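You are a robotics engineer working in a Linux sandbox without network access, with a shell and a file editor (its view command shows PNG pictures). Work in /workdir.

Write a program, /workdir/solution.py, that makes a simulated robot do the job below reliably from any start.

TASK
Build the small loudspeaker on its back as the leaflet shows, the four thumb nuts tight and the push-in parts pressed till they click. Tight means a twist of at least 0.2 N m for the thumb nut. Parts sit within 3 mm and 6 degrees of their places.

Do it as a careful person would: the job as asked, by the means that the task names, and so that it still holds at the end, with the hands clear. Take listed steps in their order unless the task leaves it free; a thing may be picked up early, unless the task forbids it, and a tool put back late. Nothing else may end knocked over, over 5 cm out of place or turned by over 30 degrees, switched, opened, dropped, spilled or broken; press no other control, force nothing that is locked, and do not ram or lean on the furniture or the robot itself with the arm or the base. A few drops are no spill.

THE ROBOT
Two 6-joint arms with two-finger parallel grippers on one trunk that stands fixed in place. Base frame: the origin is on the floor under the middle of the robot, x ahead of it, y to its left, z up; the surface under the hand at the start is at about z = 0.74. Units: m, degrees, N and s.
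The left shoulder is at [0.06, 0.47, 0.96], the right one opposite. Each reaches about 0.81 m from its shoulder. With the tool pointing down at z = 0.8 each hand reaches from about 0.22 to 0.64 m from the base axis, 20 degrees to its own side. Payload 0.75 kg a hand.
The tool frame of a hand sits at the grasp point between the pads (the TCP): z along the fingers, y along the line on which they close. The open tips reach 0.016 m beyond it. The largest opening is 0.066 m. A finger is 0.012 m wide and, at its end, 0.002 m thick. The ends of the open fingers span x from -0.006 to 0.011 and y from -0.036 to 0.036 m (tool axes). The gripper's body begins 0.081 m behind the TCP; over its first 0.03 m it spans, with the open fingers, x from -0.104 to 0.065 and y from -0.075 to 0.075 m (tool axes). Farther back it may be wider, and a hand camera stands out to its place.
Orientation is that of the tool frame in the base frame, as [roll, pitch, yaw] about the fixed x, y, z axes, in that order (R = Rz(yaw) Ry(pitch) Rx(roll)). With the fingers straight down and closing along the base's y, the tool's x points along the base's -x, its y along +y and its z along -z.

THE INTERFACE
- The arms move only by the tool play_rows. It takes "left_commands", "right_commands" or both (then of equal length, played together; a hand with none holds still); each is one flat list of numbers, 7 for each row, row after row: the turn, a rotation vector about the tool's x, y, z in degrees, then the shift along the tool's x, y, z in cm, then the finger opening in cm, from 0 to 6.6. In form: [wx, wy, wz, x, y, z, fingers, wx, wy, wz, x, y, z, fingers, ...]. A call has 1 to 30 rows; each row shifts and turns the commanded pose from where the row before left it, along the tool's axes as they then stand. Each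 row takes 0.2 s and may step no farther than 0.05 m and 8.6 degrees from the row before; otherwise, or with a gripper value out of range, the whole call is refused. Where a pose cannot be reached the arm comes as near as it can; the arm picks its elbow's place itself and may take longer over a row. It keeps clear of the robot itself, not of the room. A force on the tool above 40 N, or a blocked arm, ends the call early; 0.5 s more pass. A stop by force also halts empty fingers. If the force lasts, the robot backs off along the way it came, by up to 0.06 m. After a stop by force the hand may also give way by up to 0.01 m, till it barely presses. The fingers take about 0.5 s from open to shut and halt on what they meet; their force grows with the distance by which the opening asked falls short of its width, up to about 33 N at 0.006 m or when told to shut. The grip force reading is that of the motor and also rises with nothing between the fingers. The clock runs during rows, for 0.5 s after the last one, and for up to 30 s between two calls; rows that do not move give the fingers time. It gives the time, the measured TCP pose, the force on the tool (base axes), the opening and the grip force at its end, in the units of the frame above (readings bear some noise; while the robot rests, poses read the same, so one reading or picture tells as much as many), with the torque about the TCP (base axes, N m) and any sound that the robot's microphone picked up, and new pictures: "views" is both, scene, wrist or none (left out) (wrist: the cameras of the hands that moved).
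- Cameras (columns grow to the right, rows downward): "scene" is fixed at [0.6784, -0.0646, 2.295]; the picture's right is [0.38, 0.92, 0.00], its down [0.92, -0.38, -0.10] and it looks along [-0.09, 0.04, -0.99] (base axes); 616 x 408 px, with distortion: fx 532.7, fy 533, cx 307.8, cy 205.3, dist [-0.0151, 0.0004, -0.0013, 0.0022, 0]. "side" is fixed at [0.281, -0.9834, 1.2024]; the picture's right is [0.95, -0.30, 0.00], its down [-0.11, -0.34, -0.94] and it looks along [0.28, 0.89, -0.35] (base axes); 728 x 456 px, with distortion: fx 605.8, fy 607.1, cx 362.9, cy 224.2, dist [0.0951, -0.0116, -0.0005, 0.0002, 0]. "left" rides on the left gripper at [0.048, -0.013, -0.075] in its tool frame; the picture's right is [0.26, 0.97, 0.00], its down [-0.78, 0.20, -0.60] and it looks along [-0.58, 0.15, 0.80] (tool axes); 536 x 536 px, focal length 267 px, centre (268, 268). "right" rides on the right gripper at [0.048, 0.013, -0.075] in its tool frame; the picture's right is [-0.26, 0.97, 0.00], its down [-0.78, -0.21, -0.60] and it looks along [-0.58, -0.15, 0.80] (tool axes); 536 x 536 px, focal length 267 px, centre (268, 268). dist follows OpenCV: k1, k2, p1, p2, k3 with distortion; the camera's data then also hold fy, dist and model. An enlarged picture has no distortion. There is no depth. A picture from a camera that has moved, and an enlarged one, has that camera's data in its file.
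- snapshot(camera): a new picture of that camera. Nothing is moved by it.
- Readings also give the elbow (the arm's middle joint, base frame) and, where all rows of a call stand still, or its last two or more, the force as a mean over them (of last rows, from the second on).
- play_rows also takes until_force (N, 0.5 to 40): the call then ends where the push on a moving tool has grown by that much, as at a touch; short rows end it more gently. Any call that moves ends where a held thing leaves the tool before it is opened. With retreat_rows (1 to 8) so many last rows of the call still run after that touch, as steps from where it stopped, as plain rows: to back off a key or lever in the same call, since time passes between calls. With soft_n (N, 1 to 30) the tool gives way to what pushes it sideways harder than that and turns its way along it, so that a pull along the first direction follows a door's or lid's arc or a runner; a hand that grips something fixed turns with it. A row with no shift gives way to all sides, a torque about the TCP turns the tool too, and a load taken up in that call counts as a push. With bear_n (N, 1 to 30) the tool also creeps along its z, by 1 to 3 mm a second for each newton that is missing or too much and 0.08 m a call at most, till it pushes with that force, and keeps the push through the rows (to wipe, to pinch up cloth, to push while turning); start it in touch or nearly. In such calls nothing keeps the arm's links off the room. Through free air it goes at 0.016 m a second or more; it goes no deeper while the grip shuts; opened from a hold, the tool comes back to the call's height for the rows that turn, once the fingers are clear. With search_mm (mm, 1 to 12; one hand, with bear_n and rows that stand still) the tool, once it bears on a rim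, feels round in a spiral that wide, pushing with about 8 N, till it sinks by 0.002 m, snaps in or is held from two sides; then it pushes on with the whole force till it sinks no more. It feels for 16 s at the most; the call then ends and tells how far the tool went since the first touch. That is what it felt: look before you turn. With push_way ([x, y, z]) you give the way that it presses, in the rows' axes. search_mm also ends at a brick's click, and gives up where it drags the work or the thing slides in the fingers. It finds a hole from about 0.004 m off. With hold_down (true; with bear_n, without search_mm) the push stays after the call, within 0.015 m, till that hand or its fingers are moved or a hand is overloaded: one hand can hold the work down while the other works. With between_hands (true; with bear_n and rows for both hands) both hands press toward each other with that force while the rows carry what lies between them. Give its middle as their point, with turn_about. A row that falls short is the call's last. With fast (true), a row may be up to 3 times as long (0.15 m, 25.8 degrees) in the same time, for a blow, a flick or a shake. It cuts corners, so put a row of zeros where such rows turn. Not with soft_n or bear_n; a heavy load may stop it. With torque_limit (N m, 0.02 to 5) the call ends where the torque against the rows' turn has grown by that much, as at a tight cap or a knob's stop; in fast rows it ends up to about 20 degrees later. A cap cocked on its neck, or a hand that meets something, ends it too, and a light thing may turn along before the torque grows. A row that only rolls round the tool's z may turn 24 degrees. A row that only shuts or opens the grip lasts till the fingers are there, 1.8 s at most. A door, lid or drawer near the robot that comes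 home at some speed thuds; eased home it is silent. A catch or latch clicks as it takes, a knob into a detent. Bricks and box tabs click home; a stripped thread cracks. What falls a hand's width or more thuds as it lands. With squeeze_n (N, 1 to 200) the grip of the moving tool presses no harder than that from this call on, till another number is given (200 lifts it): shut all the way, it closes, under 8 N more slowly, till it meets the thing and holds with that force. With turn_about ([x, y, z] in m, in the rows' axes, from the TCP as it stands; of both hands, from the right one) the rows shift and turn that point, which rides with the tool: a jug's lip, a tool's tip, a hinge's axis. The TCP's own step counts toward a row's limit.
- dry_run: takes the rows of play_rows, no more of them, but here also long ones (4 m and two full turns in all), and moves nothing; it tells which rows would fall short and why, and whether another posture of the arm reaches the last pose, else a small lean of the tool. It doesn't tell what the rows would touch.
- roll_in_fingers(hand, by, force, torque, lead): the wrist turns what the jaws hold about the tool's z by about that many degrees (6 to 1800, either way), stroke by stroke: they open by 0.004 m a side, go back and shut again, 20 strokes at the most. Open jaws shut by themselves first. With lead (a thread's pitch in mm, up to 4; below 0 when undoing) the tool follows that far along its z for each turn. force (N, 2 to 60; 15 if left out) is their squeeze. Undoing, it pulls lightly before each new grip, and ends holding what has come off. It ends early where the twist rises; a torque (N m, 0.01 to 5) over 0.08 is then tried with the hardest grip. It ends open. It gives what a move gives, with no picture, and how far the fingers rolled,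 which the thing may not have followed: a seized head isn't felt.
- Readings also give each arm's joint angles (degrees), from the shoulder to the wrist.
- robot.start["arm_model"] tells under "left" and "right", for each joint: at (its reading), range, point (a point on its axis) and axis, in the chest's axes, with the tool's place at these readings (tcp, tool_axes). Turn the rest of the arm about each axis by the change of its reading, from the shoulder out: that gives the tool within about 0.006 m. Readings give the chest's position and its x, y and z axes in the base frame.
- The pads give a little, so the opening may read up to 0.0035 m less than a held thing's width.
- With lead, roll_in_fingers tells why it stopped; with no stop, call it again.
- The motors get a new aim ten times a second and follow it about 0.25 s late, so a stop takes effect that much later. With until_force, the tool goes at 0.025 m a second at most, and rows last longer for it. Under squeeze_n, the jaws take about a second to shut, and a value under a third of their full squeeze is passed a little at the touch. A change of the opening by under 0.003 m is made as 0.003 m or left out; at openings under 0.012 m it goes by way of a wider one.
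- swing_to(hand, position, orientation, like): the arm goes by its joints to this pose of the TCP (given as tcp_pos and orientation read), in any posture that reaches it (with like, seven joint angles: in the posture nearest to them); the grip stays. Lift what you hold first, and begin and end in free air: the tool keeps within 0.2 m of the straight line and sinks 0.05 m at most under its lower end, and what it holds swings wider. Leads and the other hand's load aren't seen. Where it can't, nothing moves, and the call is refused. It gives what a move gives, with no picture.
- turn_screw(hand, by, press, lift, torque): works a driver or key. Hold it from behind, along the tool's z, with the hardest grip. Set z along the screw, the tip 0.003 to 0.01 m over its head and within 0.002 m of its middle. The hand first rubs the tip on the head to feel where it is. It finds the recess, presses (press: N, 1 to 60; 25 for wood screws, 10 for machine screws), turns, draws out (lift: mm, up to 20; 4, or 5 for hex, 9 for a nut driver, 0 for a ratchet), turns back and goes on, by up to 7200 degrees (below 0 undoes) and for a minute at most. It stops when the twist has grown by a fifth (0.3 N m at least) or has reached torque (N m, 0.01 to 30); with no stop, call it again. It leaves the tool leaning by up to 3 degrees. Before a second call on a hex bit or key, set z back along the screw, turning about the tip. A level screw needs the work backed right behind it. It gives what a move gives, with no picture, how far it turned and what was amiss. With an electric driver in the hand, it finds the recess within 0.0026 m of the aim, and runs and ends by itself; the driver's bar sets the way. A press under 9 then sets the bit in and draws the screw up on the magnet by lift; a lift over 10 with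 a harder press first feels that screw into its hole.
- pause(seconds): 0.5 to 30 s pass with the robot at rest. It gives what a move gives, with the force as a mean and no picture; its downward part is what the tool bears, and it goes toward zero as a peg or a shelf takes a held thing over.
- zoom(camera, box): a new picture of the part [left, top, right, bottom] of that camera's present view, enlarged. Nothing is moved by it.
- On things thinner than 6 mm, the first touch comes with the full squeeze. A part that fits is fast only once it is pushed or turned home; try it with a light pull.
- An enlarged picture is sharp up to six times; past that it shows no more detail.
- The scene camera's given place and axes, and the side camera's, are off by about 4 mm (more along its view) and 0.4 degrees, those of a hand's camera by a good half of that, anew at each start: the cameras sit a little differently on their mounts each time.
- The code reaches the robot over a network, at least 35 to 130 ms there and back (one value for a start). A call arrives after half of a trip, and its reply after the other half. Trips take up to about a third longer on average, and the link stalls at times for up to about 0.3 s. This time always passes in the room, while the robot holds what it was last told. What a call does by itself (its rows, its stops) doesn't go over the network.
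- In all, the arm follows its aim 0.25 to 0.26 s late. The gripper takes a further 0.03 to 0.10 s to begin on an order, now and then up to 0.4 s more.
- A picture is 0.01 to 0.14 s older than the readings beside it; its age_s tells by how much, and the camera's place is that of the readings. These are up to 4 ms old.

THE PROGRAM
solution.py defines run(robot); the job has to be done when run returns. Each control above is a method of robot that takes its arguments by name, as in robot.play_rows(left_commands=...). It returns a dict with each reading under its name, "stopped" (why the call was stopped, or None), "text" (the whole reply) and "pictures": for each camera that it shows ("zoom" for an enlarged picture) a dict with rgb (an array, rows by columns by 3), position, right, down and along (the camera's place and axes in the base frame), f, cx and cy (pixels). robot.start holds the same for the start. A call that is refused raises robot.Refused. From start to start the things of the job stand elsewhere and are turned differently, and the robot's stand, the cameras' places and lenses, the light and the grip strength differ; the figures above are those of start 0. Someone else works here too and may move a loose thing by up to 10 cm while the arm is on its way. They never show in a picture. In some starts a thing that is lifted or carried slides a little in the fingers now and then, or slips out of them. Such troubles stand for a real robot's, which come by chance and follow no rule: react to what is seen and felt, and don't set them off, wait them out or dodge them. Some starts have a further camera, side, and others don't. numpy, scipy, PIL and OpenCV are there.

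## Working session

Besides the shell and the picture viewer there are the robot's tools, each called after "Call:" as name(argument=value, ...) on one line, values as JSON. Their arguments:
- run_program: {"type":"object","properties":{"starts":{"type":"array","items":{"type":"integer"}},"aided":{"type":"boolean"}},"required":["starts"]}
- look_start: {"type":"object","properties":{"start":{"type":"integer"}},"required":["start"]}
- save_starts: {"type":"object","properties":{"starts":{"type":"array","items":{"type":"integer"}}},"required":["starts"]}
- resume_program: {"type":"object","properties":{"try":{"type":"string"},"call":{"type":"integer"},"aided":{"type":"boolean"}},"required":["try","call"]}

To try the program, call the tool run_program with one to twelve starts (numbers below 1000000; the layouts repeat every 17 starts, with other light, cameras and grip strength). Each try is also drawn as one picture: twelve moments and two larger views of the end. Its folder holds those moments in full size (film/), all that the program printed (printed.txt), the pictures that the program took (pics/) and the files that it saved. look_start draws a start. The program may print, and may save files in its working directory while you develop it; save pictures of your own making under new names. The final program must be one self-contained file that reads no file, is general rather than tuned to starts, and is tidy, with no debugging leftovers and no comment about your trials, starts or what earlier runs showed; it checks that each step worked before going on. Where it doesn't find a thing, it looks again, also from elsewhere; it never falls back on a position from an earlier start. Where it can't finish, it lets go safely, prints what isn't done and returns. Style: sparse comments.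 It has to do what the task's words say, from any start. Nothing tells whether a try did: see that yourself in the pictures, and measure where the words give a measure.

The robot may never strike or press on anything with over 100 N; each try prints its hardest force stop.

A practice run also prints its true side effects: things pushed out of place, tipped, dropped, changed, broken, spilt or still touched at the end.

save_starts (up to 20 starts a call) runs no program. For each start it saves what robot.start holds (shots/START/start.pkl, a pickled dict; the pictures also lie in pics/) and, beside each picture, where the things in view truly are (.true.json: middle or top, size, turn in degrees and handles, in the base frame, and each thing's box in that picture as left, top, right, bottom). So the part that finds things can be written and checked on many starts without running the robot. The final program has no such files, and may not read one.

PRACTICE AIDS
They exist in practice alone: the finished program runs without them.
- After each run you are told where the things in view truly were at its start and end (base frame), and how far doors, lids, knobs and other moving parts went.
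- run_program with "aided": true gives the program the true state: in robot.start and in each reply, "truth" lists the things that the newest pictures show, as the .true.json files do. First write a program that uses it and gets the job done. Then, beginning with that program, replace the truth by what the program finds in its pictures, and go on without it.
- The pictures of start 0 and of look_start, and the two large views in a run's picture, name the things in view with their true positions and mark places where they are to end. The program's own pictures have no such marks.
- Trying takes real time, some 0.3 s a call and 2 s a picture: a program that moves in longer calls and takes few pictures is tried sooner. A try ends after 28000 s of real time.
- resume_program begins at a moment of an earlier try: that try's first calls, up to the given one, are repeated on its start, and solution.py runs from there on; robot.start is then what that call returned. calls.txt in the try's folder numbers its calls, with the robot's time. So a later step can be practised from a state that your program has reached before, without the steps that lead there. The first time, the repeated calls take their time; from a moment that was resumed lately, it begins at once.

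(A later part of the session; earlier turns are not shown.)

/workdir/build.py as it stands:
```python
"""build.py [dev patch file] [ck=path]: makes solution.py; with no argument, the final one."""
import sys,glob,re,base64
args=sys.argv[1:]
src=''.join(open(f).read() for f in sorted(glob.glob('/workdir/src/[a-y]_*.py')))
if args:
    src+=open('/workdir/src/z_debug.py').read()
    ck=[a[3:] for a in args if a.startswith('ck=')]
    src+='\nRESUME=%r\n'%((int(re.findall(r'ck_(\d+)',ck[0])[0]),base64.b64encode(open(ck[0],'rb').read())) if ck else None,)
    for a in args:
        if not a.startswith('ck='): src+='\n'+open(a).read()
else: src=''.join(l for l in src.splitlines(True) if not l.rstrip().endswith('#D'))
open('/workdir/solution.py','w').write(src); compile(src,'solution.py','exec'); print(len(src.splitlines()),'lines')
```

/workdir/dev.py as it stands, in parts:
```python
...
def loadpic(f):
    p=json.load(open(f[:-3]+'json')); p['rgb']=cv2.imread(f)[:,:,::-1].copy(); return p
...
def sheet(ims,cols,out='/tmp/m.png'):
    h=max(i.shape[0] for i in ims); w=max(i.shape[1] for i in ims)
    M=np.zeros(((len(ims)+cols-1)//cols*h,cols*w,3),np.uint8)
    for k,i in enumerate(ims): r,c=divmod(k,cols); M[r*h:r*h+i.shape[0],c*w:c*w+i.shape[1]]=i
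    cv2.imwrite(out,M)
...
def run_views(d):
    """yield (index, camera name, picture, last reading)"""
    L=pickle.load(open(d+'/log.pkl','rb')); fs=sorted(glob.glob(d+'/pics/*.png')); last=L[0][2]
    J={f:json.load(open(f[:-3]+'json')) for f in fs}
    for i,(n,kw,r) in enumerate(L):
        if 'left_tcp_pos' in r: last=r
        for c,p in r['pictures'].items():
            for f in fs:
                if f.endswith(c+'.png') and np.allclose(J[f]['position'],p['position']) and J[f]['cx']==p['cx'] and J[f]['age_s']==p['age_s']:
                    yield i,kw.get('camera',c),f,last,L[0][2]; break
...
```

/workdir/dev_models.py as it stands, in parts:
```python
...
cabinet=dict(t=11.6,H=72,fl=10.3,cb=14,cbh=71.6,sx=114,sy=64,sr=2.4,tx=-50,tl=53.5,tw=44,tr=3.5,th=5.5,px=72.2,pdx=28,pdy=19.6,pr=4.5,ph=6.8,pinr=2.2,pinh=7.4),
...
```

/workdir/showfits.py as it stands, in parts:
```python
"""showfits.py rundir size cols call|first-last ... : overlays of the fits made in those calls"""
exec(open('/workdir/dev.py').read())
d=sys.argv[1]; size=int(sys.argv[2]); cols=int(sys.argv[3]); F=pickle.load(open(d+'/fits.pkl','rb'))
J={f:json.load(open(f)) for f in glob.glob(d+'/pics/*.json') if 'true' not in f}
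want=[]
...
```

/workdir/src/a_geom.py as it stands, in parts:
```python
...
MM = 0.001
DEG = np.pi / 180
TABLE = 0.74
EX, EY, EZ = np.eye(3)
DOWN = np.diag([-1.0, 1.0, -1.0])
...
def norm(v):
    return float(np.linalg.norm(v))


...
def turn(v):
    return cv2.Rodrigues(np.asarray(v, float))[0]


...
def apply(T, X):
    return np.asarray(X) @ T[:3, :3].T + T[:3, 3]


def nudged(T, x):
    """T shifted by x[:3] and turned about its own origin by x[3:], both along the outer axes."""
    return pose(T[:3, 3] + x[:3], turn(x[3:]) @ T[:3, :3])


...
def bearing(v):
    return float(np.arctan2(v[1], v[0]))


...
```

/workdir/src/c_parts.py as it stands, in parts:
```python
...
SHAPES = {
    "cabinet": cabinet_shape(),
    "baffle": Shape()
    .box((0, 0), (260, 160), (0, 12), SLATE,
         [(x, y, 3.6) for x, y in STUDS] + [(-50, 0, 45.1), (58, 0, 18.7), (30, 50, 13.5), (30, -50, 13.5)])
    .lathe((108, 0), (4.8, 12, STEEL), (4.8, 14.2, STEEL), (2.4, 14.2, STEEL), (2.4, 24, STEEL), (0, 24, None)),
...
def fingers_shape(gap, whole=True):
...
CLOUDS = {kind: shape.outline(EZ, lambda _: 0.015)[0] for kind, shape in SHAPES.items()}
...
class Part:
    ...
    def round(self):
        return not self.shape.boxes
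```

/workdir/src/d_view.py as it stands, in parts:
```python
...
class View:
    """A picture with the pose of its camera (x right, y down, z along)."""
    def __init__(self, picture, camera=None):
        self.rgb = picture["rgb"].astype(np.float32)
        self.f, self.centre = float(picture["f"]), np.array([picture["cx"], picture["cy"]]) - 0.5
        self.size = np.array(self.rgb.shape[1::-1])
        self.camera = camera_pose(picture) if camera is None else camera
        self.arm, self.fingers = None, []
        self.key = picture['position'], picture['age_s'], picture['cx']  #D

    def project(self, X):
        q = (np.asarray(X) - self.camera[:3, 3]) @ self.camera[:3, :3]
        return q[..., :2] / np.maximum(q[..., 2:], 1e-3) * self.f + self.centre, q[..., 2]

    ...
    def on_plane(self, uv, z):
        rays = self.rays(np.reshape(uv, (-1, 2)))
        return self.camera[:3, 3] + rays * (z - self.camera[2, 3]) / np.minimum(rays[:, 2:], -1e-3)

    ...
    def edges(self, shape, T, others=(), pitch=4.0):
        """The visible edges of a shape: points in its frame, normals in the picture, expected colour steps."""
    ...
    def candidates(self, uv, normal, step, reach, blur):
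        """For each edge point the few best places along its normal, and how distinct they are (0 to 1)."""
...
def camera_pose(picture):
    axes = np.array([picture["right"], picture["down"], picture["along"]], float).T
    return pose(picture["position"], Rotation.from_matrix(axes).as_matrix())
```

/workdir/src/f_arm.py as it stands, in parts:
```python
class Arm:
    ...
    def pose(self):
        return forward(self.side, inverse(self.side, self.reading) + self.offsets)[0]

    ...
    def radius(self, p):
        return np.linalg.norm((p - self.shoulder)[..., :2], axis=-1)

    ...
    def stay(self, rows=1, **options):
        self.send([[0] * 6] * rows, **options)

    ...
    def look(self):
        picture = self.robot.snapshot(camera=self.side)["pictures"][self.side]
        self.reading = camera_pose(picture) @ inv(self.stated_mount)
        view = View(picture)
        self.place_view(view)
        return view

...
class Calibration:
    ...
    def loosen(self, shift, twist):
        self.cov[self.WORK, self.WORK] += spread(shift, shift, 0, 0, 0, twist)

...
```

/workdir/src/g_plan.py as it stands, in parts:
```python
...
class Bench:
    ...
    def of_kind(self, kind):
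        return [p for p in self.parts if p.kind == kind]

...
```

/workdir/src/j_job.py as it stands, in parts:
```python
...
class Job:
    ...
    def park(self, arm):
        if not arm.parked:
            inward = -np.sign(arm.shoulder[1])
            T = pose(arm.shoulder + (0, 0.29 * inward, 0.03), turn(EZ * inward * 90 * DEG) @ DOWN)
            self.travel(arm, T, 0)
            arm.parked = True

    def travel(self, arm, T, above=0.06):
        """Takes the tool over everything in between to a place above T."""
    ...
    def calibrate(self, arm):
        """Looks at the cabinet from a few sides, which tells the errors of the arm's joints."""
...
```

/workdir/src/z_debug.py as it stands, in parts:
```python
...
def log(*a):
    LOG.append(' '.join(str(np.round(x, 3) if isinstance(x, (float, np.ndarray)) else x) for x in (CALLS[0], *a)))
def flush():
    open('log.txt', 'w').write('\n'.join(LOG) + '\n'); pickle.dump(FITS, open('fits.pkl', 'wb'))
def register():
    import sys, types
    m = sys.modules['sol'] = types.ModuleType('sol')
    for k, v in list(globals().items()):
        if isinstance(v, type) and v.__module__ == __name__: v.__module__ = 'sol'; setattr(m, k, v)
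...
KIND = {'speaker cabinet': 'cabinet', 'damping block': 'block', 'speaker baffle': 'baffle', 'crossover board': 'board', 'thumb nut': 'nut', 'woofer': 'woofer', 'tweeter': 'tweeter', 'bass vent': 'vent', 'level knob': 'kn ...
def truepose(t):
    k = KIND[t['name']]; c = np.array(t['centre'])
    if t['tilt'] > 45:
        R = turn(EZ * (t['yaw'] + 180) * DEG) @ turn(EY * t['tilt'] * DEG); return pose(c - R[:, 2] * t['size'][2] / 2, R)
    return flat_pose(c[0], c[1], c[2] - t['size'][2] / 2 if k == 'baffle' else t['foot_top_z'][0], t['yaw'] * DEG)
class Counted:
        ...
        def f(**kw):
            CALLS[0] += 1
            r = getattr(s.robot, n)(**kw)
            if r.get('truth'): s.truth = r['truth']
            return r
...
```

```bash
cd /workdir; f=runs/018_start9/log.txt; sed -n '1,/CHECKPOINT/p' $f | awk '!/TRUTH nut/ || /0\.8[2-9]/' | cut -c1-150;  sed -n '/CHECKPOINT/,$p' $f | grep -v "offsets\|descend\| hold " | awk '!/ call /|| length($0)>88' | cut -c1-260
```

```text
271 call r 387.8 [370.9 -76.3 843. ] 25.7 [3.5, 3.8, 0.4] -0.08 -49.2 right joints allow a turn about the tool's z of: [220.0, -120.0]
272 call r 388.8 [371.  -76.4 843.1] 25.7 [-5.9, -8.5, 0.4] 0.24 -42.6 right joints allow a turn about the tool's z of: [210.0, -130.0]
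273 call r 389.6 [371.  -76.5 843.1] 25.3 [-4.9, -7.0, 0.6] 0.12 -34.2 right joints allow a turn about the tool's z of: [200.0, -140.0]
274 call r 390.4 [371.1 -76.7 843.1] 24.2 [0.8, 1.1, 0.0] 0.11 -25.7 right joints allow a turn about the tool's z of: [200.0, -150.0]
275 call r 391.1 [371.2 -76.7 843.1] 24.0 [-1.8, -4.6, -0.2] 0.34 -18.9 right joints allow a turn about the tool's z of: [190.0, -150.0]
276 call r 391.9 [370.5 -77.2 843.2] 24.0 [-8.1, -11.6, -0.2] 0.44 -11.0 right joints allow a turn about the tool's z of: [180.0, -160.0]
277 call r 392.7 [370.4 -77.3 843.2] 24.2 [0.5, 0.2, 0.6] 0.52 -3.5 right joints allow a turn about the tool's z of: [170.0, -170.0]
278 TRUTH nut [0.371, -0.084, 0.831] 172.0 0 [0.824, 0.838]
278 TRUTH cabinet [0.301, 0.026, 0.785] 93.0 0 [0.74, 0.831]
279 call r 393.8 [370.3 -75.9 843.2] 40.0 [2.3, 2.8, 0.7] -0.03 -1.5 right joints allow a turn about the tool's z of: [170.0, -170.0]
280 call r 394.7 [366.3 -81.  849.9] 40.0 [-1.1, -2.5, -5.0] -0.01 -1.5
280 CHECKPOINT tweeter
280 CHECKPOINT tweeter
280 INSTALL tweeter left [0.646 0.457 0.74 ]
281 call l 395.6 [ 59.8 181.9 985.8] 65.6 [0.1, -1.4, -0.5] 0.01 -2.1 left joints allow a turn about the tool's z of: [170.0, -170.0]
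282 call r 396.5 [367.  -80.7 867.9] 40.0 [0.3, 1.0, -7.0] 0.01 -1.6 right joints allow a turn about the tool's z of: [170.0, -170.0]
283 call r 397.3 [367.  -80.9 870.6] 40.0 [0.2, 0.8, -7.2] 0.0 -1.7 right joints allow a turn about the tool's z of: [170.0, -170.0]
286 call l 403.2 [646.2 459.3 820.8] 65.6 [5.5, 0.6, 5.8] 0.0 105.1 left joints allow a turn about the tool's z of: [280.0, -70.0]
287 fit 0 tweeter q 0.6 n 138 [-6.8 2.8 -0.0] [-0.0 -0.0 -0.0]
288 call l 405.4 [638.7 461.1 778.6] 65.6 [1.6, -0.4, 3.8] -0.07 104.5 left joints allow a turn about the tool's z of: [280.0, -70.0]
289 call l 406.9 [638.9 461.1 777.9] 48.4 [-3.2, 0.2, 5.7] 0.01 104.8 left joints allow a turn about the tool's z of: [280.0, -70.0]
289 GRIP tweeter gap 48.4 width 50.0
290 call l 407.9 [631.1 460.7 790.1] 48.4 [-5.0, 0.3, -6.7] -0.05 104.9 left joints allow a turn about the tool's z of: [280.0, -70.0]
291 call l 408.6 [631.7 460.7 805.8] 48.4 [-1.8, -0.7, -7.2] -0.05 104.9 left joints allow a turn about the tool's z of: [280.0, -70.0]
292 call l 409.4 [632.3 460.6 807.8] 48.4 [3.0, 0.1, -7.4] -0.05 104.9 left joints allow a turn about the tool's z of: [280.0, -70.0]
293 fit 1 tweeter q 0.58 n 197 [-0.0 0.7 0.3] [-0.1 -0.4 0.0]
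293 fit 2 tweeter q 0.59 n 197 [0.3 0.7 0.4] [0.1 -1.1 0.0]
294 call l 410.5 [631.6 460.5 811.7] 48.4 [-2.1, 0.6, -7.7] 0.01 104.9 left joints allow a turn about the tool's z of: [280.0, -70.0]
296 fit 3 tweeter q 0.55 n 179 [0.2 -0.6 0.3] [0.7 -0.1 -0.0]
296 fit 4 tweeter q 0.72 n 169 [-0.4 -4.6 -4.3] [-2.9 3.0 -0.2]
296 SLID
296 fit 5 baffle q 0.85 n 334 [-0.3 0.7 0.7] [0.0 0.0 0.3]
296 ALIGN tweeter 0 [0.2 -1.0 34.5] [-0.8 3.8 -0.0]
296 TRUTH tweeter [0.299, 0.087, 0.883] 169.0 2 [0.865, 0.9]
297 call l 415.8 [297.7  85.8 871. ] 48.4 [1.7, -2.1, 3.9] -0.04 -26.7 left joints allow a turn about the tool's z of: [140.0, -200.0]
298 fit 6 tweeter q 0.75 n 177 [-0.1 -0.4 0.1] [-0.7 0.7 0.0]
298 fit 7 tweeter q 0.74 n 178 [-0.5 -0.6 0.1] [-1.1 1.4 0.2]
298 fit 8 baffle q 0.83 n 357 [-0.6 0.3 0.0] [0.0 0.0 0.2]
298 ALIGN tweeter 1 [1.8 -1.0 0.9] [-0.8 0.7 0.2]
298 TRUTH tweeter [0.299, 0.088, 0.848] 169.0 4 [0.83, 0.867]
299 call l 418.5 [296.1  86.  870.7] 48.4 [2.0, -2.6, 4.3] -0.03 -26.0 left joints allow a turn about the tool's z of: [150.0, -200.0]
300 fit 9 tweeter q 0.76 n 177 [0.0 -0.3 0.0] [-0.6 0.5 0.1]
300 fit 10 baffle q 0.84 n 359 [0.2 0.1 0.5] [-0.0 -0.0 0.1]
300 ALIGN tweeter 2 [1.1 -0.3 0.3] [-0.3 -0.4 -0.1]
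300 TRUTH tweeter [0.298, 0.088, 0.848] 168.0 5 [0.83, 0.867]
301 call l 421.1 [295.6  86.  869.3] 48.4 [1.9, -2.3, 3.8] -0.02 -25.8 left joints allow a turn about the tool's z of: [150.0, -200.0]
302 fit 11 tweeter q 0.77 n 177 [-0.0 -0.3 -0.0] [-0.6 0.5 0.0]
302 fit 12 baffle q 0.85 n 358 [0.1 0.0 0.4] [-0.0 0.0 0.1]
302 ALIGN tweeter 3 [0.5 -0.2 -0.9] [-0.2 -0.1 0.2]
302 TRUTH tweeter [0.298, 0.088, 0.847] 169.0 5 [0.828, 0.866]
303 call l 422.4 [295.6  85.9 863.9] 48.4 [0.1, 1.6, 3.4] -0.01 -25.8 left joints allow a turn about the tool's z of: [150.0, -200.0]
304 call l 429.1 [295.6  84.8 853.6] 48.4 [1.1, -1.5, 3.4] -0.04 -26.6 left joints allow a turn about the tool's z of: [140.0, -200.0] the left tool went since the first touch: [-0.0007, 0.0003, -0.0075] stopped in row 2 (left hand): it sank and bears again, o
304 ['stopped', 'text', 'time_s', 'the left tool went since the first touch', 'stopped in row 2 (left hand)', 'truth', 'pictures']
304 PRESSED 8.679
305 TRUTH tweeter [0.297, 0.089, 0.833] 172.0 16 [0.81, 0.855]
307 call l 431.9 [295.3  84.6 853.6] 66.0 [-1.7, 2.0, -1.0] -0.03 -26.5 left joints allow a turn about the tool's z of: [140.0, -200.0]
308 call l 432.9 [293.1  90.1 867.5] 66.0 [-1.1, 0.5, -7.0] -0.03 -26.7 left joints allow a turn about the tool's z of: [140.0, -200.0]
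309 call l 433.6 [293.5  89.7 874.4] 66.0 [0.1, 0.5, -7.3] -0.04 -26.7 left joints allow a turn about the tool's z of: [140.0, -200.0]
310 TRUTH tweeter [0.297, 0.089, 0.833] 172.0 16 [0.81, 0.855]
310 TRUTH cabinet [0.301, 0.033, 0.785] 93.0 0 [0.74, 0.831]
310 CHECKPOINT woofer
310 RELAY woofer left tilt 35.0 pen 0.0 [0.605 0.044 0.74 ] [0.485 0.205 0.74 ] [0. 0. 1.]
311 call l 435.3 [293.2  89.2 875.8] 42.0 [-0.1, -0.7, -7.6] -0.02 -26.7 left joints allow a turn about the tool's z of: [140.0, -200.0]
312 call l 436.2 [293.   89.9 882.8] 42.0 [-0.7, 0.1, -6.2] -0.02 -26.8 left joints allow a turn about the tool's z of: [140.0, -200.0]
314 call l 439.6 [603.1  46.9 840.9] 42.0 [4.4, -2.3, 4.5] -0.02 1.7 left joints allow a turn about the tool's z of: [170.0, -170.0]
315 fit 13 woofer q 0.9 n 491 [0.8 -0.0 0.2] [0.0 -0.1 0.0]
316 call l 441.8 [602.9  46.7 801.6] 42.0 [4.0, -2.7, 4.7] -0.01 2.0 left joints allow a turn about the tool's z of: [170.0, -170.0]
317 call l 442.8 [602.7  46.4 800.3] 21.3 [-9.5, 7.0, 5.2] -0.03 2.1 left joints allow a turn about the tool's z of: [170.0, -170.0]
317 GRIP woofer gap 21.3 width 21.6
318 call l 443.8 [595.4  51.8 800.9] 21.3 [0.8, -0.4, -8.6] -0.01 2.0 left joints allow a turn about the tool's z of: [170.0, -170.0]
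319 call l 444.8 [591.9  54.8 805.5] 21.3 [6.1, -5.3, -15.6] 0.01 1.8 left joints allow a turn about the tool's z of: [170.0, -170.0]
320 call l 445.6 [591.2  55.1 815.5] 21.3 [14.7, -13.1, -18.4] 0.03 1.6 left joints allow a turn about the tool's z of: [170.0, -170.0]
321 fit 14 woofer q 0.73 n 512 [2.3 -1.6 -0.4] [-2.0 -2.7 -0.0]
321 fit 15 woofer q 0.73 n 512 [2.3 -1.6 -0.4] [-2.0 -2.8 -0.0]
322 call l 447.0 [596.1  51.4 857.3] 21.3 [17.9, -14.2, -16.8] 0.04 1.4 left joints allow a turn about the tool's z of: [170.0, -170.0]
323 call l 447.8 [596.6  51.1 861.7] 21.3 [16.5, -12.5, -17.0] 0.03 1.4 left joints allow a turn about the tool's z of: [170.0, -170.0]
324 call l 448.8 [594.1  52.5 855.2] 21.3 [-20.6, 15.1, -5.6] 0.03 2.4 stops so far: 1, the hardest at 40 N stopped (left hand): the force on the tool passed its limit at 40 N (the readings are from after the stop); the commanded pose is now the measured one
  File "solution.py", line 1299, in run
    try: job.install(kind, np.array(seat) * MM)
         ~~~~~~~~~~~^^^^^^^^^^^^^^^^^^^^^^^^^^^
  File "solution.py", line 1197, in install
    self.relay(part, fitters)
    ~~~~~~~~~~^^^^^^^^^^^^^^^
  File "solution.py", line 1121, in relay
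    self.put_down(grasp, rest)
    ~~~~~~~~~~~~~^^^^^^^^^^^^^
  File "solution.py", line 1107, in put_down
    self.travel(arm, T)
    ~~~~~~~~~~~^^^^^^^^
  File "solution.py", line 1005, in travel
    arm.swing(end)
    ~~~~~~~~~^^^^^
  File "solution.py", line 626, in swing
    raise Trouble(f"the {self.side} arm was stopped")
sol.Trouble: the left arm was stopped

324 CHECKPOINT knob
324 RELAY knob right tilt -47.0 pen 0.0 [ 0.614 -0.107  0.74 ] [0.485 0.1   0.74 ] [0. 0. 1.]
325 call r 451.1 [  60.2 -176.2  981.6] 36.1 [-0.1, 4.1, 1.9] 0.01 1.4 right joints allow a turn about the tool's z of: [170.0, -170.0] stops so far: 1, the hardest at 40 N
326 call l 452.3 [546.9  37.3 826.6] 21.3 [-12.8, 16.6, -1.0] -0.05 2.2 stops so far: 2, the hardest at 40 N stopped (left hand): the force on the tool passed its limit at 40 N (the readings are from after the stop); the commanded pose is now the measured one
  File "solution.py", line 1299, in run
    try: job.install(kind, np.array(seat) * MM)
         ~~~~~~~~~~~^^^^^^^^^^^^^^^^^^^^^^^^^^^
  File "solution.py", line 1197, in install
    self.relay(part, fitters)
    ~~~~~~~~~~^^^^^^^^^^^^^^^
  File "solution.py", line 1119, in relay
    self.take(part, grasp)
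    ~~~~~~~~~^^^^^^^^^^^^^
  File "solution.py", line 1075, in take
    self.travel(arm, aimed, height + 0.025)
    ~~~~~~~~~~~^^^^^^^^^^^^^^^^^^^^^^^^^^^^
  File "solution.py", line 990, in travel
    self.park(other)
    ~~~~~~~~~^^^^^^^
  File "solution.py", line 983, in park
    self.travel(arm, T, 0)
    ~~~~~~~~~~~^^^^^^^^^^^
  File "solution.py", line 1005, in travel
    arm.swing(end)
    ~~~~~~~~~^^^^^
  File "solution.py", line 626, in swing
    raise Trouble(f"the {self.side} arm was stopped")
sol.Trouble: the left arm was stopped

326 CHECKPOINT vent
326 RELAY vent left tilt 0.0 pen 2 [0.337 0.207 0.753] [0.35  0.28  0.753] [-0.468 -0.88   0.087]
327 call l 454.3 [554.6  42.4 822.7] 65.8 [-11.1, 9.7, 1.5] 0.03 2.2 left joints allow a turn about the tool's z of: [170.0, -170.0] stops so far: 2, the hardest at 40 N
328 call l 456.0 [549.7  46.6 896.1] 65.8 [-0.8, 0.7, -6.5] 0.04 1.9 left joints allow a turn about the tool's z of: [170.0, -170.0] stops so far: 2, the hardest at 40 N
329 call l 456.8 [547.8  48.4 909.6] 65.8 [2.4, -2.8, -6.5] 0.05 1.9 left joints allow a turn about the tool's z of: [170.0, -170.0] stops so far: 2, the hardest at 40 N
330 call l 459.0 [310.7 204.9 903.5] 65.8 [9.7, -9.2, -1.0] -0.01 -43.0 stops so far: 2, the hardest at 40 N
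331 call l 461.2 [312.3 201.6 812.1] 65.8 [1.6, -0.4, 4.8] -0.08 -43.1 left joints allow a turn about the tool's z of: [130.0, -210.0] stops so far: 2, the hardest at 40 N
332 fit 16 vent q 0.16 n 106 [-0.5 -2.7 0.0] [-0.0 0.0 -1.6]
  File "solution.py", line 1299, in run
    try: job.install(kind, np.array(seat) * MM)
         ~~~~~~~~~~~^^^^^^^^^^^^^^^^^^^^^^^^^^^
  File "solution.py", line 1197, in install
    self.relay(part, fitters)
    ~~~~~~~~~~^^^^^^^^^^^^^^^
  File "solution.py", line 1119, in relay
    self.take(part, grasp)
    ~~~~~~~~~^^^^^^^^^^^^^
  File "solution.py", line 1079, in take
    raise Trouble(f"the {part.kind} is not where it was")
sol.Trouble: the vent is not where it was

332 CHECKPOINT end
```

```bash
cd /workdir && cat > crop.py <<'E'
"""crop.py rundir cols size call[:raw] ...: crops round the fitted non-anchor part, raw beside overlay"""
exec(open('/workdir/dev.py').read())
log_fit=lambda *a:None
def getfit(d,c,k=0):
    F=[f for f in pickle.load(open(d+'/fits.pkl','rb')) if f['call']==c][k]
    fn=[f for f in glob.glob(d+'/pics/*.json') if 'true' not in f and (lambda j:np.allclose(j['position'],F['key'][0]) and j['age_s']==F['key'][1] and j['cx']==F['key'][2])(json.load(open(f)))][-1][:-4]+'png'
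    v=View(loadpic(fn),F['camera'])
    if F['gap'] is not None: v.fingers=[(fingers_shape(F['gap']),F['tool'])]
    return v,F
if __name__=='__main__':
    d=sys.argv[1]; ims=[]; size=int(sys.argv[3])
    for a in sys.argv[4:]:
        c,k=(a+':0').split(':')[:2]; v,F=getfit(d,int(c),int(k)); sh=SHAPES[F['kind']]
        uv=v.project(apply(F['pose'],CLOUDS[F['kind']]))[0]; c0=(uv.min(0)+uv.max(0))/2; w=np.ptp(uv,axis=0).max()*.6; s=size/2/w
        im=cv2.warpAffine((255*(v.rgb[:,:,::-1]/255)**.7).astype(np.uint8),np.array([[s,0,size/2-s*c0[0]],[0,s,size/2-s*c0[1]]]),(size,size),flags=cv2.INTER_CUBIC); ims.append(im.copy())
        P,nn,st=v.edges(sh,F['pose'],[(SHAPES[k],T) for k,T in F['others']]); u=v.project(apply(F['pose'],P))[0]; pl,di=v.candidates(u,nn,st,3,.7); ok=((np.abs(pl)<1.2)*di).max(1)>.2
        for p,o in zip((u-c0)*s+size/2,ok): cv2.circle(im,tuple(int(x) for x in p*16),20,(0,255,0) if o else (255,0,255),-1,cv2.LINE_AA,4)
        ims.append(im)
    sheet(ims,int(sys.argv[2]))
E
python3 crop.py runs/018_start9 4 420 287 293 296 321
```

```text
(no output)
```

View /tmp/m.png

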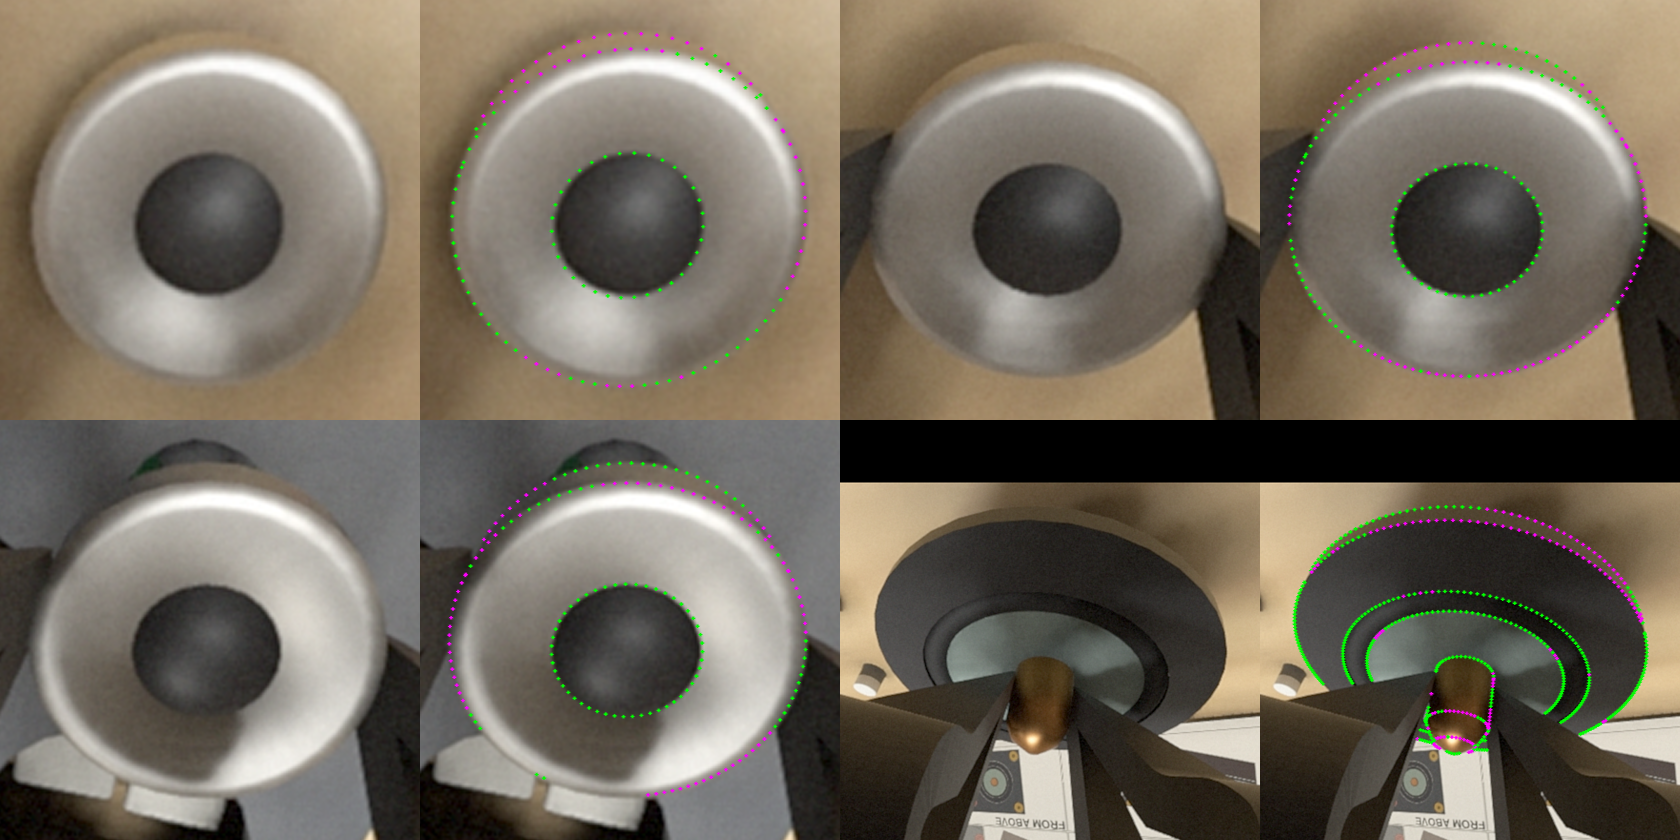

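```bash
cd /workdir
python3 - <<'E'
import json,glob,cv2
for f in glob.glob('/workdir/runs/00*/pics/*zoom.json')[:400:60]+glob.glob('/workdir/runs/015*/pics/*zoom.json'):
    j=json.load(open(f)); print(f[14:],cv2.imread(f[:-4]+'png').shape,{k:v for k,v in j.items() if k not in('position','down')})
E
cat > src/h_survey.py <<'E'


# ---------------------------------------------------------------- finding the parts

AREA = np.array([[0.16, -0.70], [0.84, 0.66]])


def overhead_view(robot, correction, area=AREA):
    """Enlarged scene pictures, joined into one that looks straight down, 1 mm to a pixel."""
    whole = View(robot.start["pictures"]["scene"])
    camera = nudged(whole.camera, correction)
    size = np.round((area[1] - area[0])[::-1] / MM).astype(int)
    centre = (area[1] - camera[:2, 3])[::-1] / MM
    view = View({"rgb": np.zeros((*size[::-1], 3)), "f": (camera[2, 3] - TABLE) / MM, "cx": centre[0], "cy": centre[1]},
                pose(camera[:3, 3], np.array([-EY, -EX, -EZ]).T))
    ground = view.on_plane(np.indices(size).T.reshape(-1, 2), TABLE)
    uv = whole.project(ground[::97])[0]
    low, high = np.maximum(uv.min(0) - 4, 0).astype(int), np.minimum(uv.max(0) + 4, whole.size).astype(int)
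    magnify = norm(camera[:3, 3] - ground.mean(0)) / whole.f / (1.15 * MM)
    cuts = [np.linspace(a, b, int(np.ceil((b - a) * magnify / n)) + 1) for a, b, n in zip(low, high, whole.size)]
    total, weight = np.zeros_like(view.rgb), np.full(view.rgb.shape[:2], 1e-6, np.float32)
    for (left, right), (top, bottom) in itertools.product(*(zip(c, c[1:]) for c in cuts)):
        if ((uv > (left, top)) & (uv < (right, bottom))).all(1).mean() > 0.002:
            box = np.clip([left - 4, top - 4, right + 4, bottom + 4], 0, np.tile(whole.size, 2)).astype(int)
            picture = robot.zoom(camera="scene", box=box.tolist())["pictures"]["zoom"]
            tile = View(picture, nudged(camera_pose(picture), correction))
            at = np.float32(tile.project(ground)[0]).reshape(*weight.shape, 2)
            share = np.clip(np.minimum(at, tile.size - 1 - at).min(2), 0, 12)
            total += cv2.remap(tile.rgb, at, None, cv2.INTER_LINEAR) * share[..., None]
            weight += share
    view.rgb = total / weight[..., None]
    return view
E
sed -i "s/        self.key = picture\['position'\], picture\['age_s'\], picture\['cx'\]  #D/        self.key = picture.get('position'), picture.get('age_s'), picture['cx']  #D/" src/d_view.py
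cat > x3.py <<'E'
def run(robot):
    robot = Counted(robot)
    try:
        register(); job = Job(robot)
        job.bench.parts = [Part(KIND[t['name']], truepose(t)) for t in robot.truth if t['name'] in KIND]
        for arm in job.arms: job.park(arm)
        t=time.process_time(); v=overhead_view(robot, np.zeros(6)); log('cpu',time.process_time()-t)
        cv2.imwrite('mosaic.png', v.rgb[:,:,::-1]); robot.snapshot(camera='scene')
        pickle.dump(dict(f=v.f,centre=v.centre,camera=v.camera,truth=robot.truth),open('mosaic.pkl','wb'))
        if CLOSE:
            job.bench.parts = [Part(KIND[t['name']], truepose(t)) for t in robot.truth if t['name'] in KIND]
            job.cabinet = job.anchor = job.bench.of_kind('cabinet')[0]
            job.calibration.work = job.cabinet.pose; job.calibration.loosen(1, 0.4)
            out=[]
            for arm in job.arms:
                todo=[p for k in ('tweeter','knob','vent','nut') for p in sorted(job.bench.of_kind(k),key=lambda p:arm.radius(p.place))[:1] if 0.33<arm.radius(p.place)<0.56]
                if not todo: continue
                job.calibrate(arm)
                for p in todo:
                    for spin in (-110,0,110):
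                        T=pose(p.place*(1,1,0)+EZ*(TABLE+0.085),turn(EZ*(bearing(p.place-arm.shoulder)+spin*DEG))@DOWN)
                        job.travel(arm,T,0); arm.stay(1)
                        view=arm.look(); uv=view.project(p.place+EZ*0.015)[0].astype(int)
                        pic=robot.zoom(camera=arm.side,box=np.clip(np.r_[uv-85,uv+85],0,535).tolist())['pictures']['zoom']
                        out.append(dict(kind=p.kind,pose=p.pose,camera=view.camera,tool=arm.pose,gap=arm.gap,pic={k:pic[k] for k in ('rgb','f','cx','cy')},plain=dict(rgb=view.rgb.astype(np.uint8),f=view.f,cx=268,cy=268)))
                pickle.dump(out,open('close.pkl','wb'))
    except Exception: log(traceback.format_exc()); print(traceback.format_exc()[-300:])
    flush()
E
echo "CLOSE=True" > /tmp/c.py; python3 build.py x3.py /tmp/c.py
```

```text
005_start7/pics/013_zoom.json (453, 728, 3) {'right': [0.8648, -0.5022, 0.0], 'along': [0.4784, 0.8239, -0.3038], 'f': 1355.3, 'cx': 175.4, 'cy': 402.5, 'age_s': 0.076}
015_start9/pics/302_zoom.json (536, 536, 3) {'right': [-0.9172, 0.3746, 0.1361], 'along': [0.3028, 0.8769, -0.3734], 'f': 716.7, 'cx': 268.0, 'cy': 316.2, 'age_s': 0.098}
1329 lines
```

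Call:
run_program(starts=[18,19,20,21,22], aided=true)

```text
start 18: the program ran to its end; ended at 26 s after 33 calls; force stops 0; side effects: none; picture: runs/019_start18/film.png
truly, at the start (base frame, m): speaker cabinet middle [0.416, -0.154, 0.785], turned -174.0 degrees; damping block middle [0.647, -0.074, 0.752], turned -49.0 degrees; damping block middle [0.563, 0.009, 0.752], turned -76.0 degrees; speaker baffle middle [0.765, -0.413, 0.763], turned 154.0 degrees; crossover board middle [0.662, 0.113, 0.752], turned 125.0 degrees; thumb nut middle [0.59, -0.542, 0.747], turned 21.0 degrees; thumb nut middle [0.437, -0.358, 0.747], turned -43.0 degrees; thumb nut middle [0.399, -0.308, 0.747], turned 98.0 degrees; thumb nut middle [0.314, -0.357, 0.747], turned 64.0 degrees; woofer middle [0.362, 0.126, 0.775], turned -42.0 degrees; tweeter middle [0.526, 0.15, 0.756], turned -110.0 degrees; bass vent middle [0.505, 0.489, 0.755], turned -136.0 degrees; bass vent middle [0.5, 0.239, 0.755], turned 34.0 degrees; level knob middle [0.403, 0.015, 0.749], turned 5.0 degrees; baffle rest middle [0.729, -0.357, 0.747], turned -91.0 degrees
truly, at the end (base frame, m): speaker cabinet middle [0.416, -0.154, 0.785], turned -174.0 degrees; damping block middle [0.647, -0.074, 0.752], turned -49.0 degrees; damping block middle [0.563, 0.009, 0.752], turned -76.0 degrees; speaker baffle middle [0.765, -0.413, 0.763], turned 154.0 degrees; crossover board middle [0.662, 0.113, 0.752], turned 125.0 degrees; thumb nut middle [0.59, -0.542, 0.747], turned 21.0 degrees; thumb nut middle [0.437, -0.358, 0.747], turned -43.0 degrees; thumb nut middle [0.399, -0.308, 0.747], turned 98.0 degrees; thumb nut middle [0.314, -0.357, 0.747], turned 64.0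 degrees; woofer middle [0.362, 0.126, 0.775], turned -42.0 degrees; tweeter middle [0.526, 0.15, 0.756], turned -110.0 degrees; bass vent middle [0.505, 0.489, 0.755], turned -136.0 degrees; bass vent middle [0.5, 0.239, 0.755], turned 34.0 degrees; level knob middle [0.403, 0.015, 0.749], turned 5.0 degrees
[ WARN:0@27.018] global loadsave.cpp:1063 imwrite_ Unsupported depth image for selected encoder is fallbacked to CV_8U.

start 19: the program ran to its end; ended at 66 s after 79 calls; force stops 0; side effects: none; picture: runs/019_start19/film.png
truly, at the start (base frame, m): speaker cabinet middle [0.553, 0.13, 0.785], turned -89.0 degrees; damping block middle [0.643, 0.482, 0.752], turned 80.0 degrees; damping block middle [0.552, 0.481, 0.752], turned -90.0 degrees; speaker baffle middle [0.685, -0.295, 0.765], turned 152.0 degrees; crossover board middle [0.762, 0.532, 0.752], turned 159.0 degrees; thumb nut middle [0.405, 0.064, 0.747], turned 64.0 degrees; thumb nut middle [0.407, -0.102, 0.747], turned 131.0 degrees; thumb nut middle [0.515, -0.053, 0.747], turned -22.0 degrees; thumb nut middle [0.372, -0.218, 0.747], turned -135.0 degrees; woofer middle [0.635, 0.373, 0.775], turned 174.0 degrees; tweeter middle [0.521, 0.338, 0.756], turned 14.0 degrees; bass vent middle [0.47, 0.493, 0.755], turned 139.0 degrees; bass vent middle [0.427, 0.368, 0.755], turned 5.0 degrees; level knob middle [0.685, 0.154, 0.749], turned 3.0 degrees; baffle rest middle [0.651, -0.196, 0.747], turned -97.0 degrees; leaflet middle [0.82, 0.191, 0.873], turned -91.0 degrees
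truly, at the end (base frame, m): speaker cabinet middle [0.553, 0.13, 0.785], turned -89.0 degrees; damping block middle [0.643, 0.482, 0.752], turned 80.0 degrees; damping block middle [0.552, 0.481, 0.752], turned -90.0 degrees; speaker baffle middle [0.685, -0.295, 0.765], turned 152.0 degrees; crossover board middle [0.762, 0.532, 0.752], turned 159.0 degrees; thumb nut middle [0.405, 0.064, 0.747], turned 64.0 degrees; thumb nut middle [0.407, -0.102, 0.747], turned 131.0 degrees; thumb nut middle [0.515, -0.053, 0.747], turned -22.0 degrees; thumb nut middle [0.372, -0.218, 0.747], turned -135.0 degrees; woofer middle [0.635, 0.373, 0.775], turned 174.0 degrees; tweeter middle [0.521, 0.338, 0.756], turned 14.0 degrees; bass vent middle [0.47, 0.493, 0.755], turned 139.0 degrees; bass vent middle [0.427, 0.368, 0.755], turned 5.0 degrees; level knob middle [0.685, 0.154, 0.749], turned 3.0 degrees; baffle rest middle [0.651, -0.196, 0.747], turned -97.0 degrees
[ WARN:0@18.650] global loadsave.cpp:1063 imwrite_ Unsupported depth image for selected encoder is fallbacked to CV_8U.

start 20: the program ran to its end; ended at 84 s after 90 calls; force stops 0; side effects: none; picture: runs/019_start20/film.png
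truly, at the start (base frame, m): speaker cabinet middle [0.443, 0.127, 0.785], turned -177.0 degrees; damping block middle [0.487, 0.468, 0.752], turned -151.0 degrees; damping block middle [0.584, 0.517, 0.752], turned -174.0 degrees; speaker baffle middle [0.57, -0.345, 0.759], turned 41.0 degrees; crossover board middle [0.477, 0.321, 0.752], turned -50.0 degrees; thumb nut middle [0.528, -0.056, 0.747], turned 76.0 degrees; thumb nut middle [0.327, -0.007, 0.747], turned -90.0 degrees; thumb nut middle [0.432, -0.035, 0.747], turned -172.0 degrees; thumb nut middle [0.52, -0.15, 0.747], turned 167.0 degrees; woofer middle [0.335, 0.403, 0.775], turned 75.0 degrees; tweeter middle [0.612, 0.432, 0.756], turned 19.0 degrees; bass vent middle [0.705, 0.545, 0.755], turned -81.0 degrees; bass vent middle [0.774, 0.46, 0.755], turned 138.0 degrees; level knob middle [0.345, -0.133, 0.749], turned 71.0 degrees; baffle rest middle [0.693, -0.16, 0.747], turned -78.0 degrees
truly, at the end (base frame, m): speaker cabinet middle [0.443, 0.127, 0.785], turned -177.0 degrees; damping block middle [0.487, 0.468, 0.752], turned -151.0 degrees; damping block middle [0.584, 0.517, 0.752], turned -174.0 degrees; speaker baffle middle [0.57, -0.345, 0.759], turned 41.0 degrees; crossover board middle [0.477, 0.321, 0.752], turned -50.0 degrees; thumb nut middle [0.528, -0.056, 0.747], turned 76.0 degrees; thumb nut middle [0.327, -0.007, 0.747], turned -90.0 degrees; thumb nut middle [0.432, -0.035, 0.747], turned -172.0 degrees; thumb nut middle [0.52, -0.15, 0.747], turned 167.0 degrees; woofer middle [0.335, 0.403, 0.775], turned 75.0 degrees; tweeter middle [0.612, 0.432, 0.756], turned 19.0 degrees; bass vent middle [0.705, 0.545, 0.755], turned -81.0 degrees; bass vent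 middle [0.774, 0.46, 0.755], turned 138.0 degrees; level knob middle [0.345, -0.133, 0.749], turned 71.0 degrees; baffle rest middle [0.693, -0.16, 0.747], turned -78.0 degrees
[ WARN:0@23.729] global loadsave.cpp:1063 imwrite_ Unsupported depth image for selected encoder is fallbacked to CV_8U.

start 21: the program ran to its end; ended at 46 s after 54 calls; force stops 0; side effects: none; picture: runs/019_start21/film.png
truly, at the start (base frame, m): speaker cabinet middle [0.565, -0.08, 0.785], turned -87.0 degrees; damping block middle [0.463, 0.235, 0.752], turned 83.0 degrees; damping block middle [0.619, 0.351, 0.752], turned -48.0 degrees; speaker baffle middle [0.609, -0.576, 0.752], turned 146.0 degrees; crossover board middle [0.494, 0.147, 0.752], turned -154.0 degrees; thumb nut middle [0.46, -0.264, 0.747], turned -83.0 degrees; thumb nut middle [0.38, -0.186, 0.747], turned 78.0 degrees; thumb nut middle [0.581, -0.259, 0.747], turned 27.0 degrees; thumb nut middle [0.47, -0.327, 0.747], turned 32.0 degrees; woofer middle [0.466, 0.479, 0.775], turned 28.0 degrees; tweeter middle [0.748, 0.288, 0.756], turned 0.0 degrees; bass vent middle [0.356, 0.032, 0.755], turned 175.0 degrees; bass vent middle [0.338, 0.172, 0.755], turned 40.0 degrees; level knob middle [0.44, -0.023, 0.749], turned 58.0 degrees
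truly, at the end (base frame, m): speaker cabinet middle [0.565, -0.08, 0.785], turned -87.0 degrees; damping block middle [0.463, 0.235, 0.752], turned 83.0 degrees; damping block middle [0.619, 0.351, 0.752], turned -48.0 degrees; speaker baffle middle [0.609, -0.576, 0.752], turned 146.0 degrees; crossover board middle [0.494, 0.147, 0.752], turned -154.0 degrees; thumb nut middle [0.46, -0.264, 0.747], turned -83.0 degrees; thumb nut middle [0.38, -0.186, 0.747], turned 78.0 degrees; thumb nut middle [0.581, -0.259, 0.747], turned 27.0 degrees; thumb nut middle [0.47, -0.327, 0.747], turned 32.0 degrees; woofer middle [0.466, 0.479, 0.775], turned 28.0 degrees; tweeter middle [0.748, 0.288, 0.756], turned 0.0 degrees; bass vent middle [0.356, 0.032, 0.755], turned 175.0 degrees; bass vent middle [0.338, 0.172, 0.755], turned 40.0 degrees; level knob middle [0.44, -0.023, 0.749], turned 58.0 degrees; baffle rest middle [0.702, -0.36, 0.747], turned -76.0 degrees
[ WARN:0@21.404] global loadsave.cpp:1063 imwrite_ Unsupported depth image for selected encoder is fallbacked to CV_8U.

start 22: the program ran to its end; ended at 67 s after 81 calls; force stops 0; side effects: none; picture: runs/019_start22/film.png
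truly, at the start (base frame, m): speaker cabinet middle [0.559, 0.089, 0.785], turned -3.0 degrees; damping block middle [0.61, 0.443, 0.752], turned 150.0 degrees; damping block middle [0.435, 0.443, 0.752], turned 100.0 degrees; speaker baffle middle [0.638, -0.397, 0.763], turned -7.0 degrees; crossover board middle [0.557, 0.237, 0.752], turned -38.0 degrees; thumb nut middle [0.336, 0.078, 0.747], turned 91.0 degrees; thumb nut middle [0.314, -0.307, 0.747], turned -79.0 degrees; thumb nut middle [0.287, -0.074, 0.747], turned 151.0 degrees; thumb nut middle [0.332, -0.232, 0.747], turned -95.0 degrees; woofer middle [0.415, 0.27, 0.775], turned 36.0 degrees; tweeter middle [0.529, 0.518, 0.756], turned -62.0 degrees; bass vent middle [0.632, 0.325, 0.755], turned -13.0 degrees; bass vent middle [0.361, 0.152, 0.755], turned 73.0 degrees; level knob middle [0.526, -0.212, 0.749], turned -49.0 degrees; baffle rest middle [0.688, -0.277, 0.747], turned -97.0 degrees
truly, at the end (base frame, m): speaker cabinet middle [0.559, 0.089, 0.785], turned -3.0 degrees; damping block middle [0.61, 0.443, 0.752], turned 150.0 degrees; damping block middle [0.435, 0.443, 0.752], turned 100.0 degrees; speaker baffle middle [0.638, -0.397, 0.763], turned -7.0 degrees; crossover board middle [0.557, 0.237, 0.752], turned -38.0 degrees; thumb nut middle [0.336, 0.078, 0.747], turned 91.0 degrees; thumb nut middle [0.314, -0.307, 0.747], turned -79.0 degrees; thumb nut middle [0.287, -0.074, 0.747], turned 151.0 degrees; thumb nut middle [0.332, -0.232, 0.747], turned -95.0 degrees; woofer middle [0.415, 0.27, 0.775], turned 36.0 degrees; tweeter middle [0.529, 0.518, 0.756], turned -62.0 degrees; bass vent middle [0.632, 0.325, 0.755], turned -13.0 degrees; bass vent middle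 [0.361, 0.152, 0.755], turned 73.0 degrees; level knob middle [0.526, -0.212, 0.749], turned -49.0 degrees; baffle rest middle [0.688, -0.277, 0.747], turned -97.0 degrees; leaflet middle [0.813, 0.085, 0.873], turned -89.0 degrees
[ WARN:0@22.095] global loadsave.cpp:1063 imwrite_ Unsupported depth image for selected encoder is fallbacked to CV_8U.
```

```bash
cd /workdir; echo "CLOSE=False" > /tmp/c.py; python3 build.py x3.py /tmp/c.py; ls runs | tail -5; grep -h cpu runs/019*/log.txt
```

```text
1329 lines
019_start18
019_start19
019_start20
019_start21
019_start22
11 cpu 1.149
10 cpu 1.066
10 cpu 0.957
10 cpu 0.997
11 cpu 1.105
```

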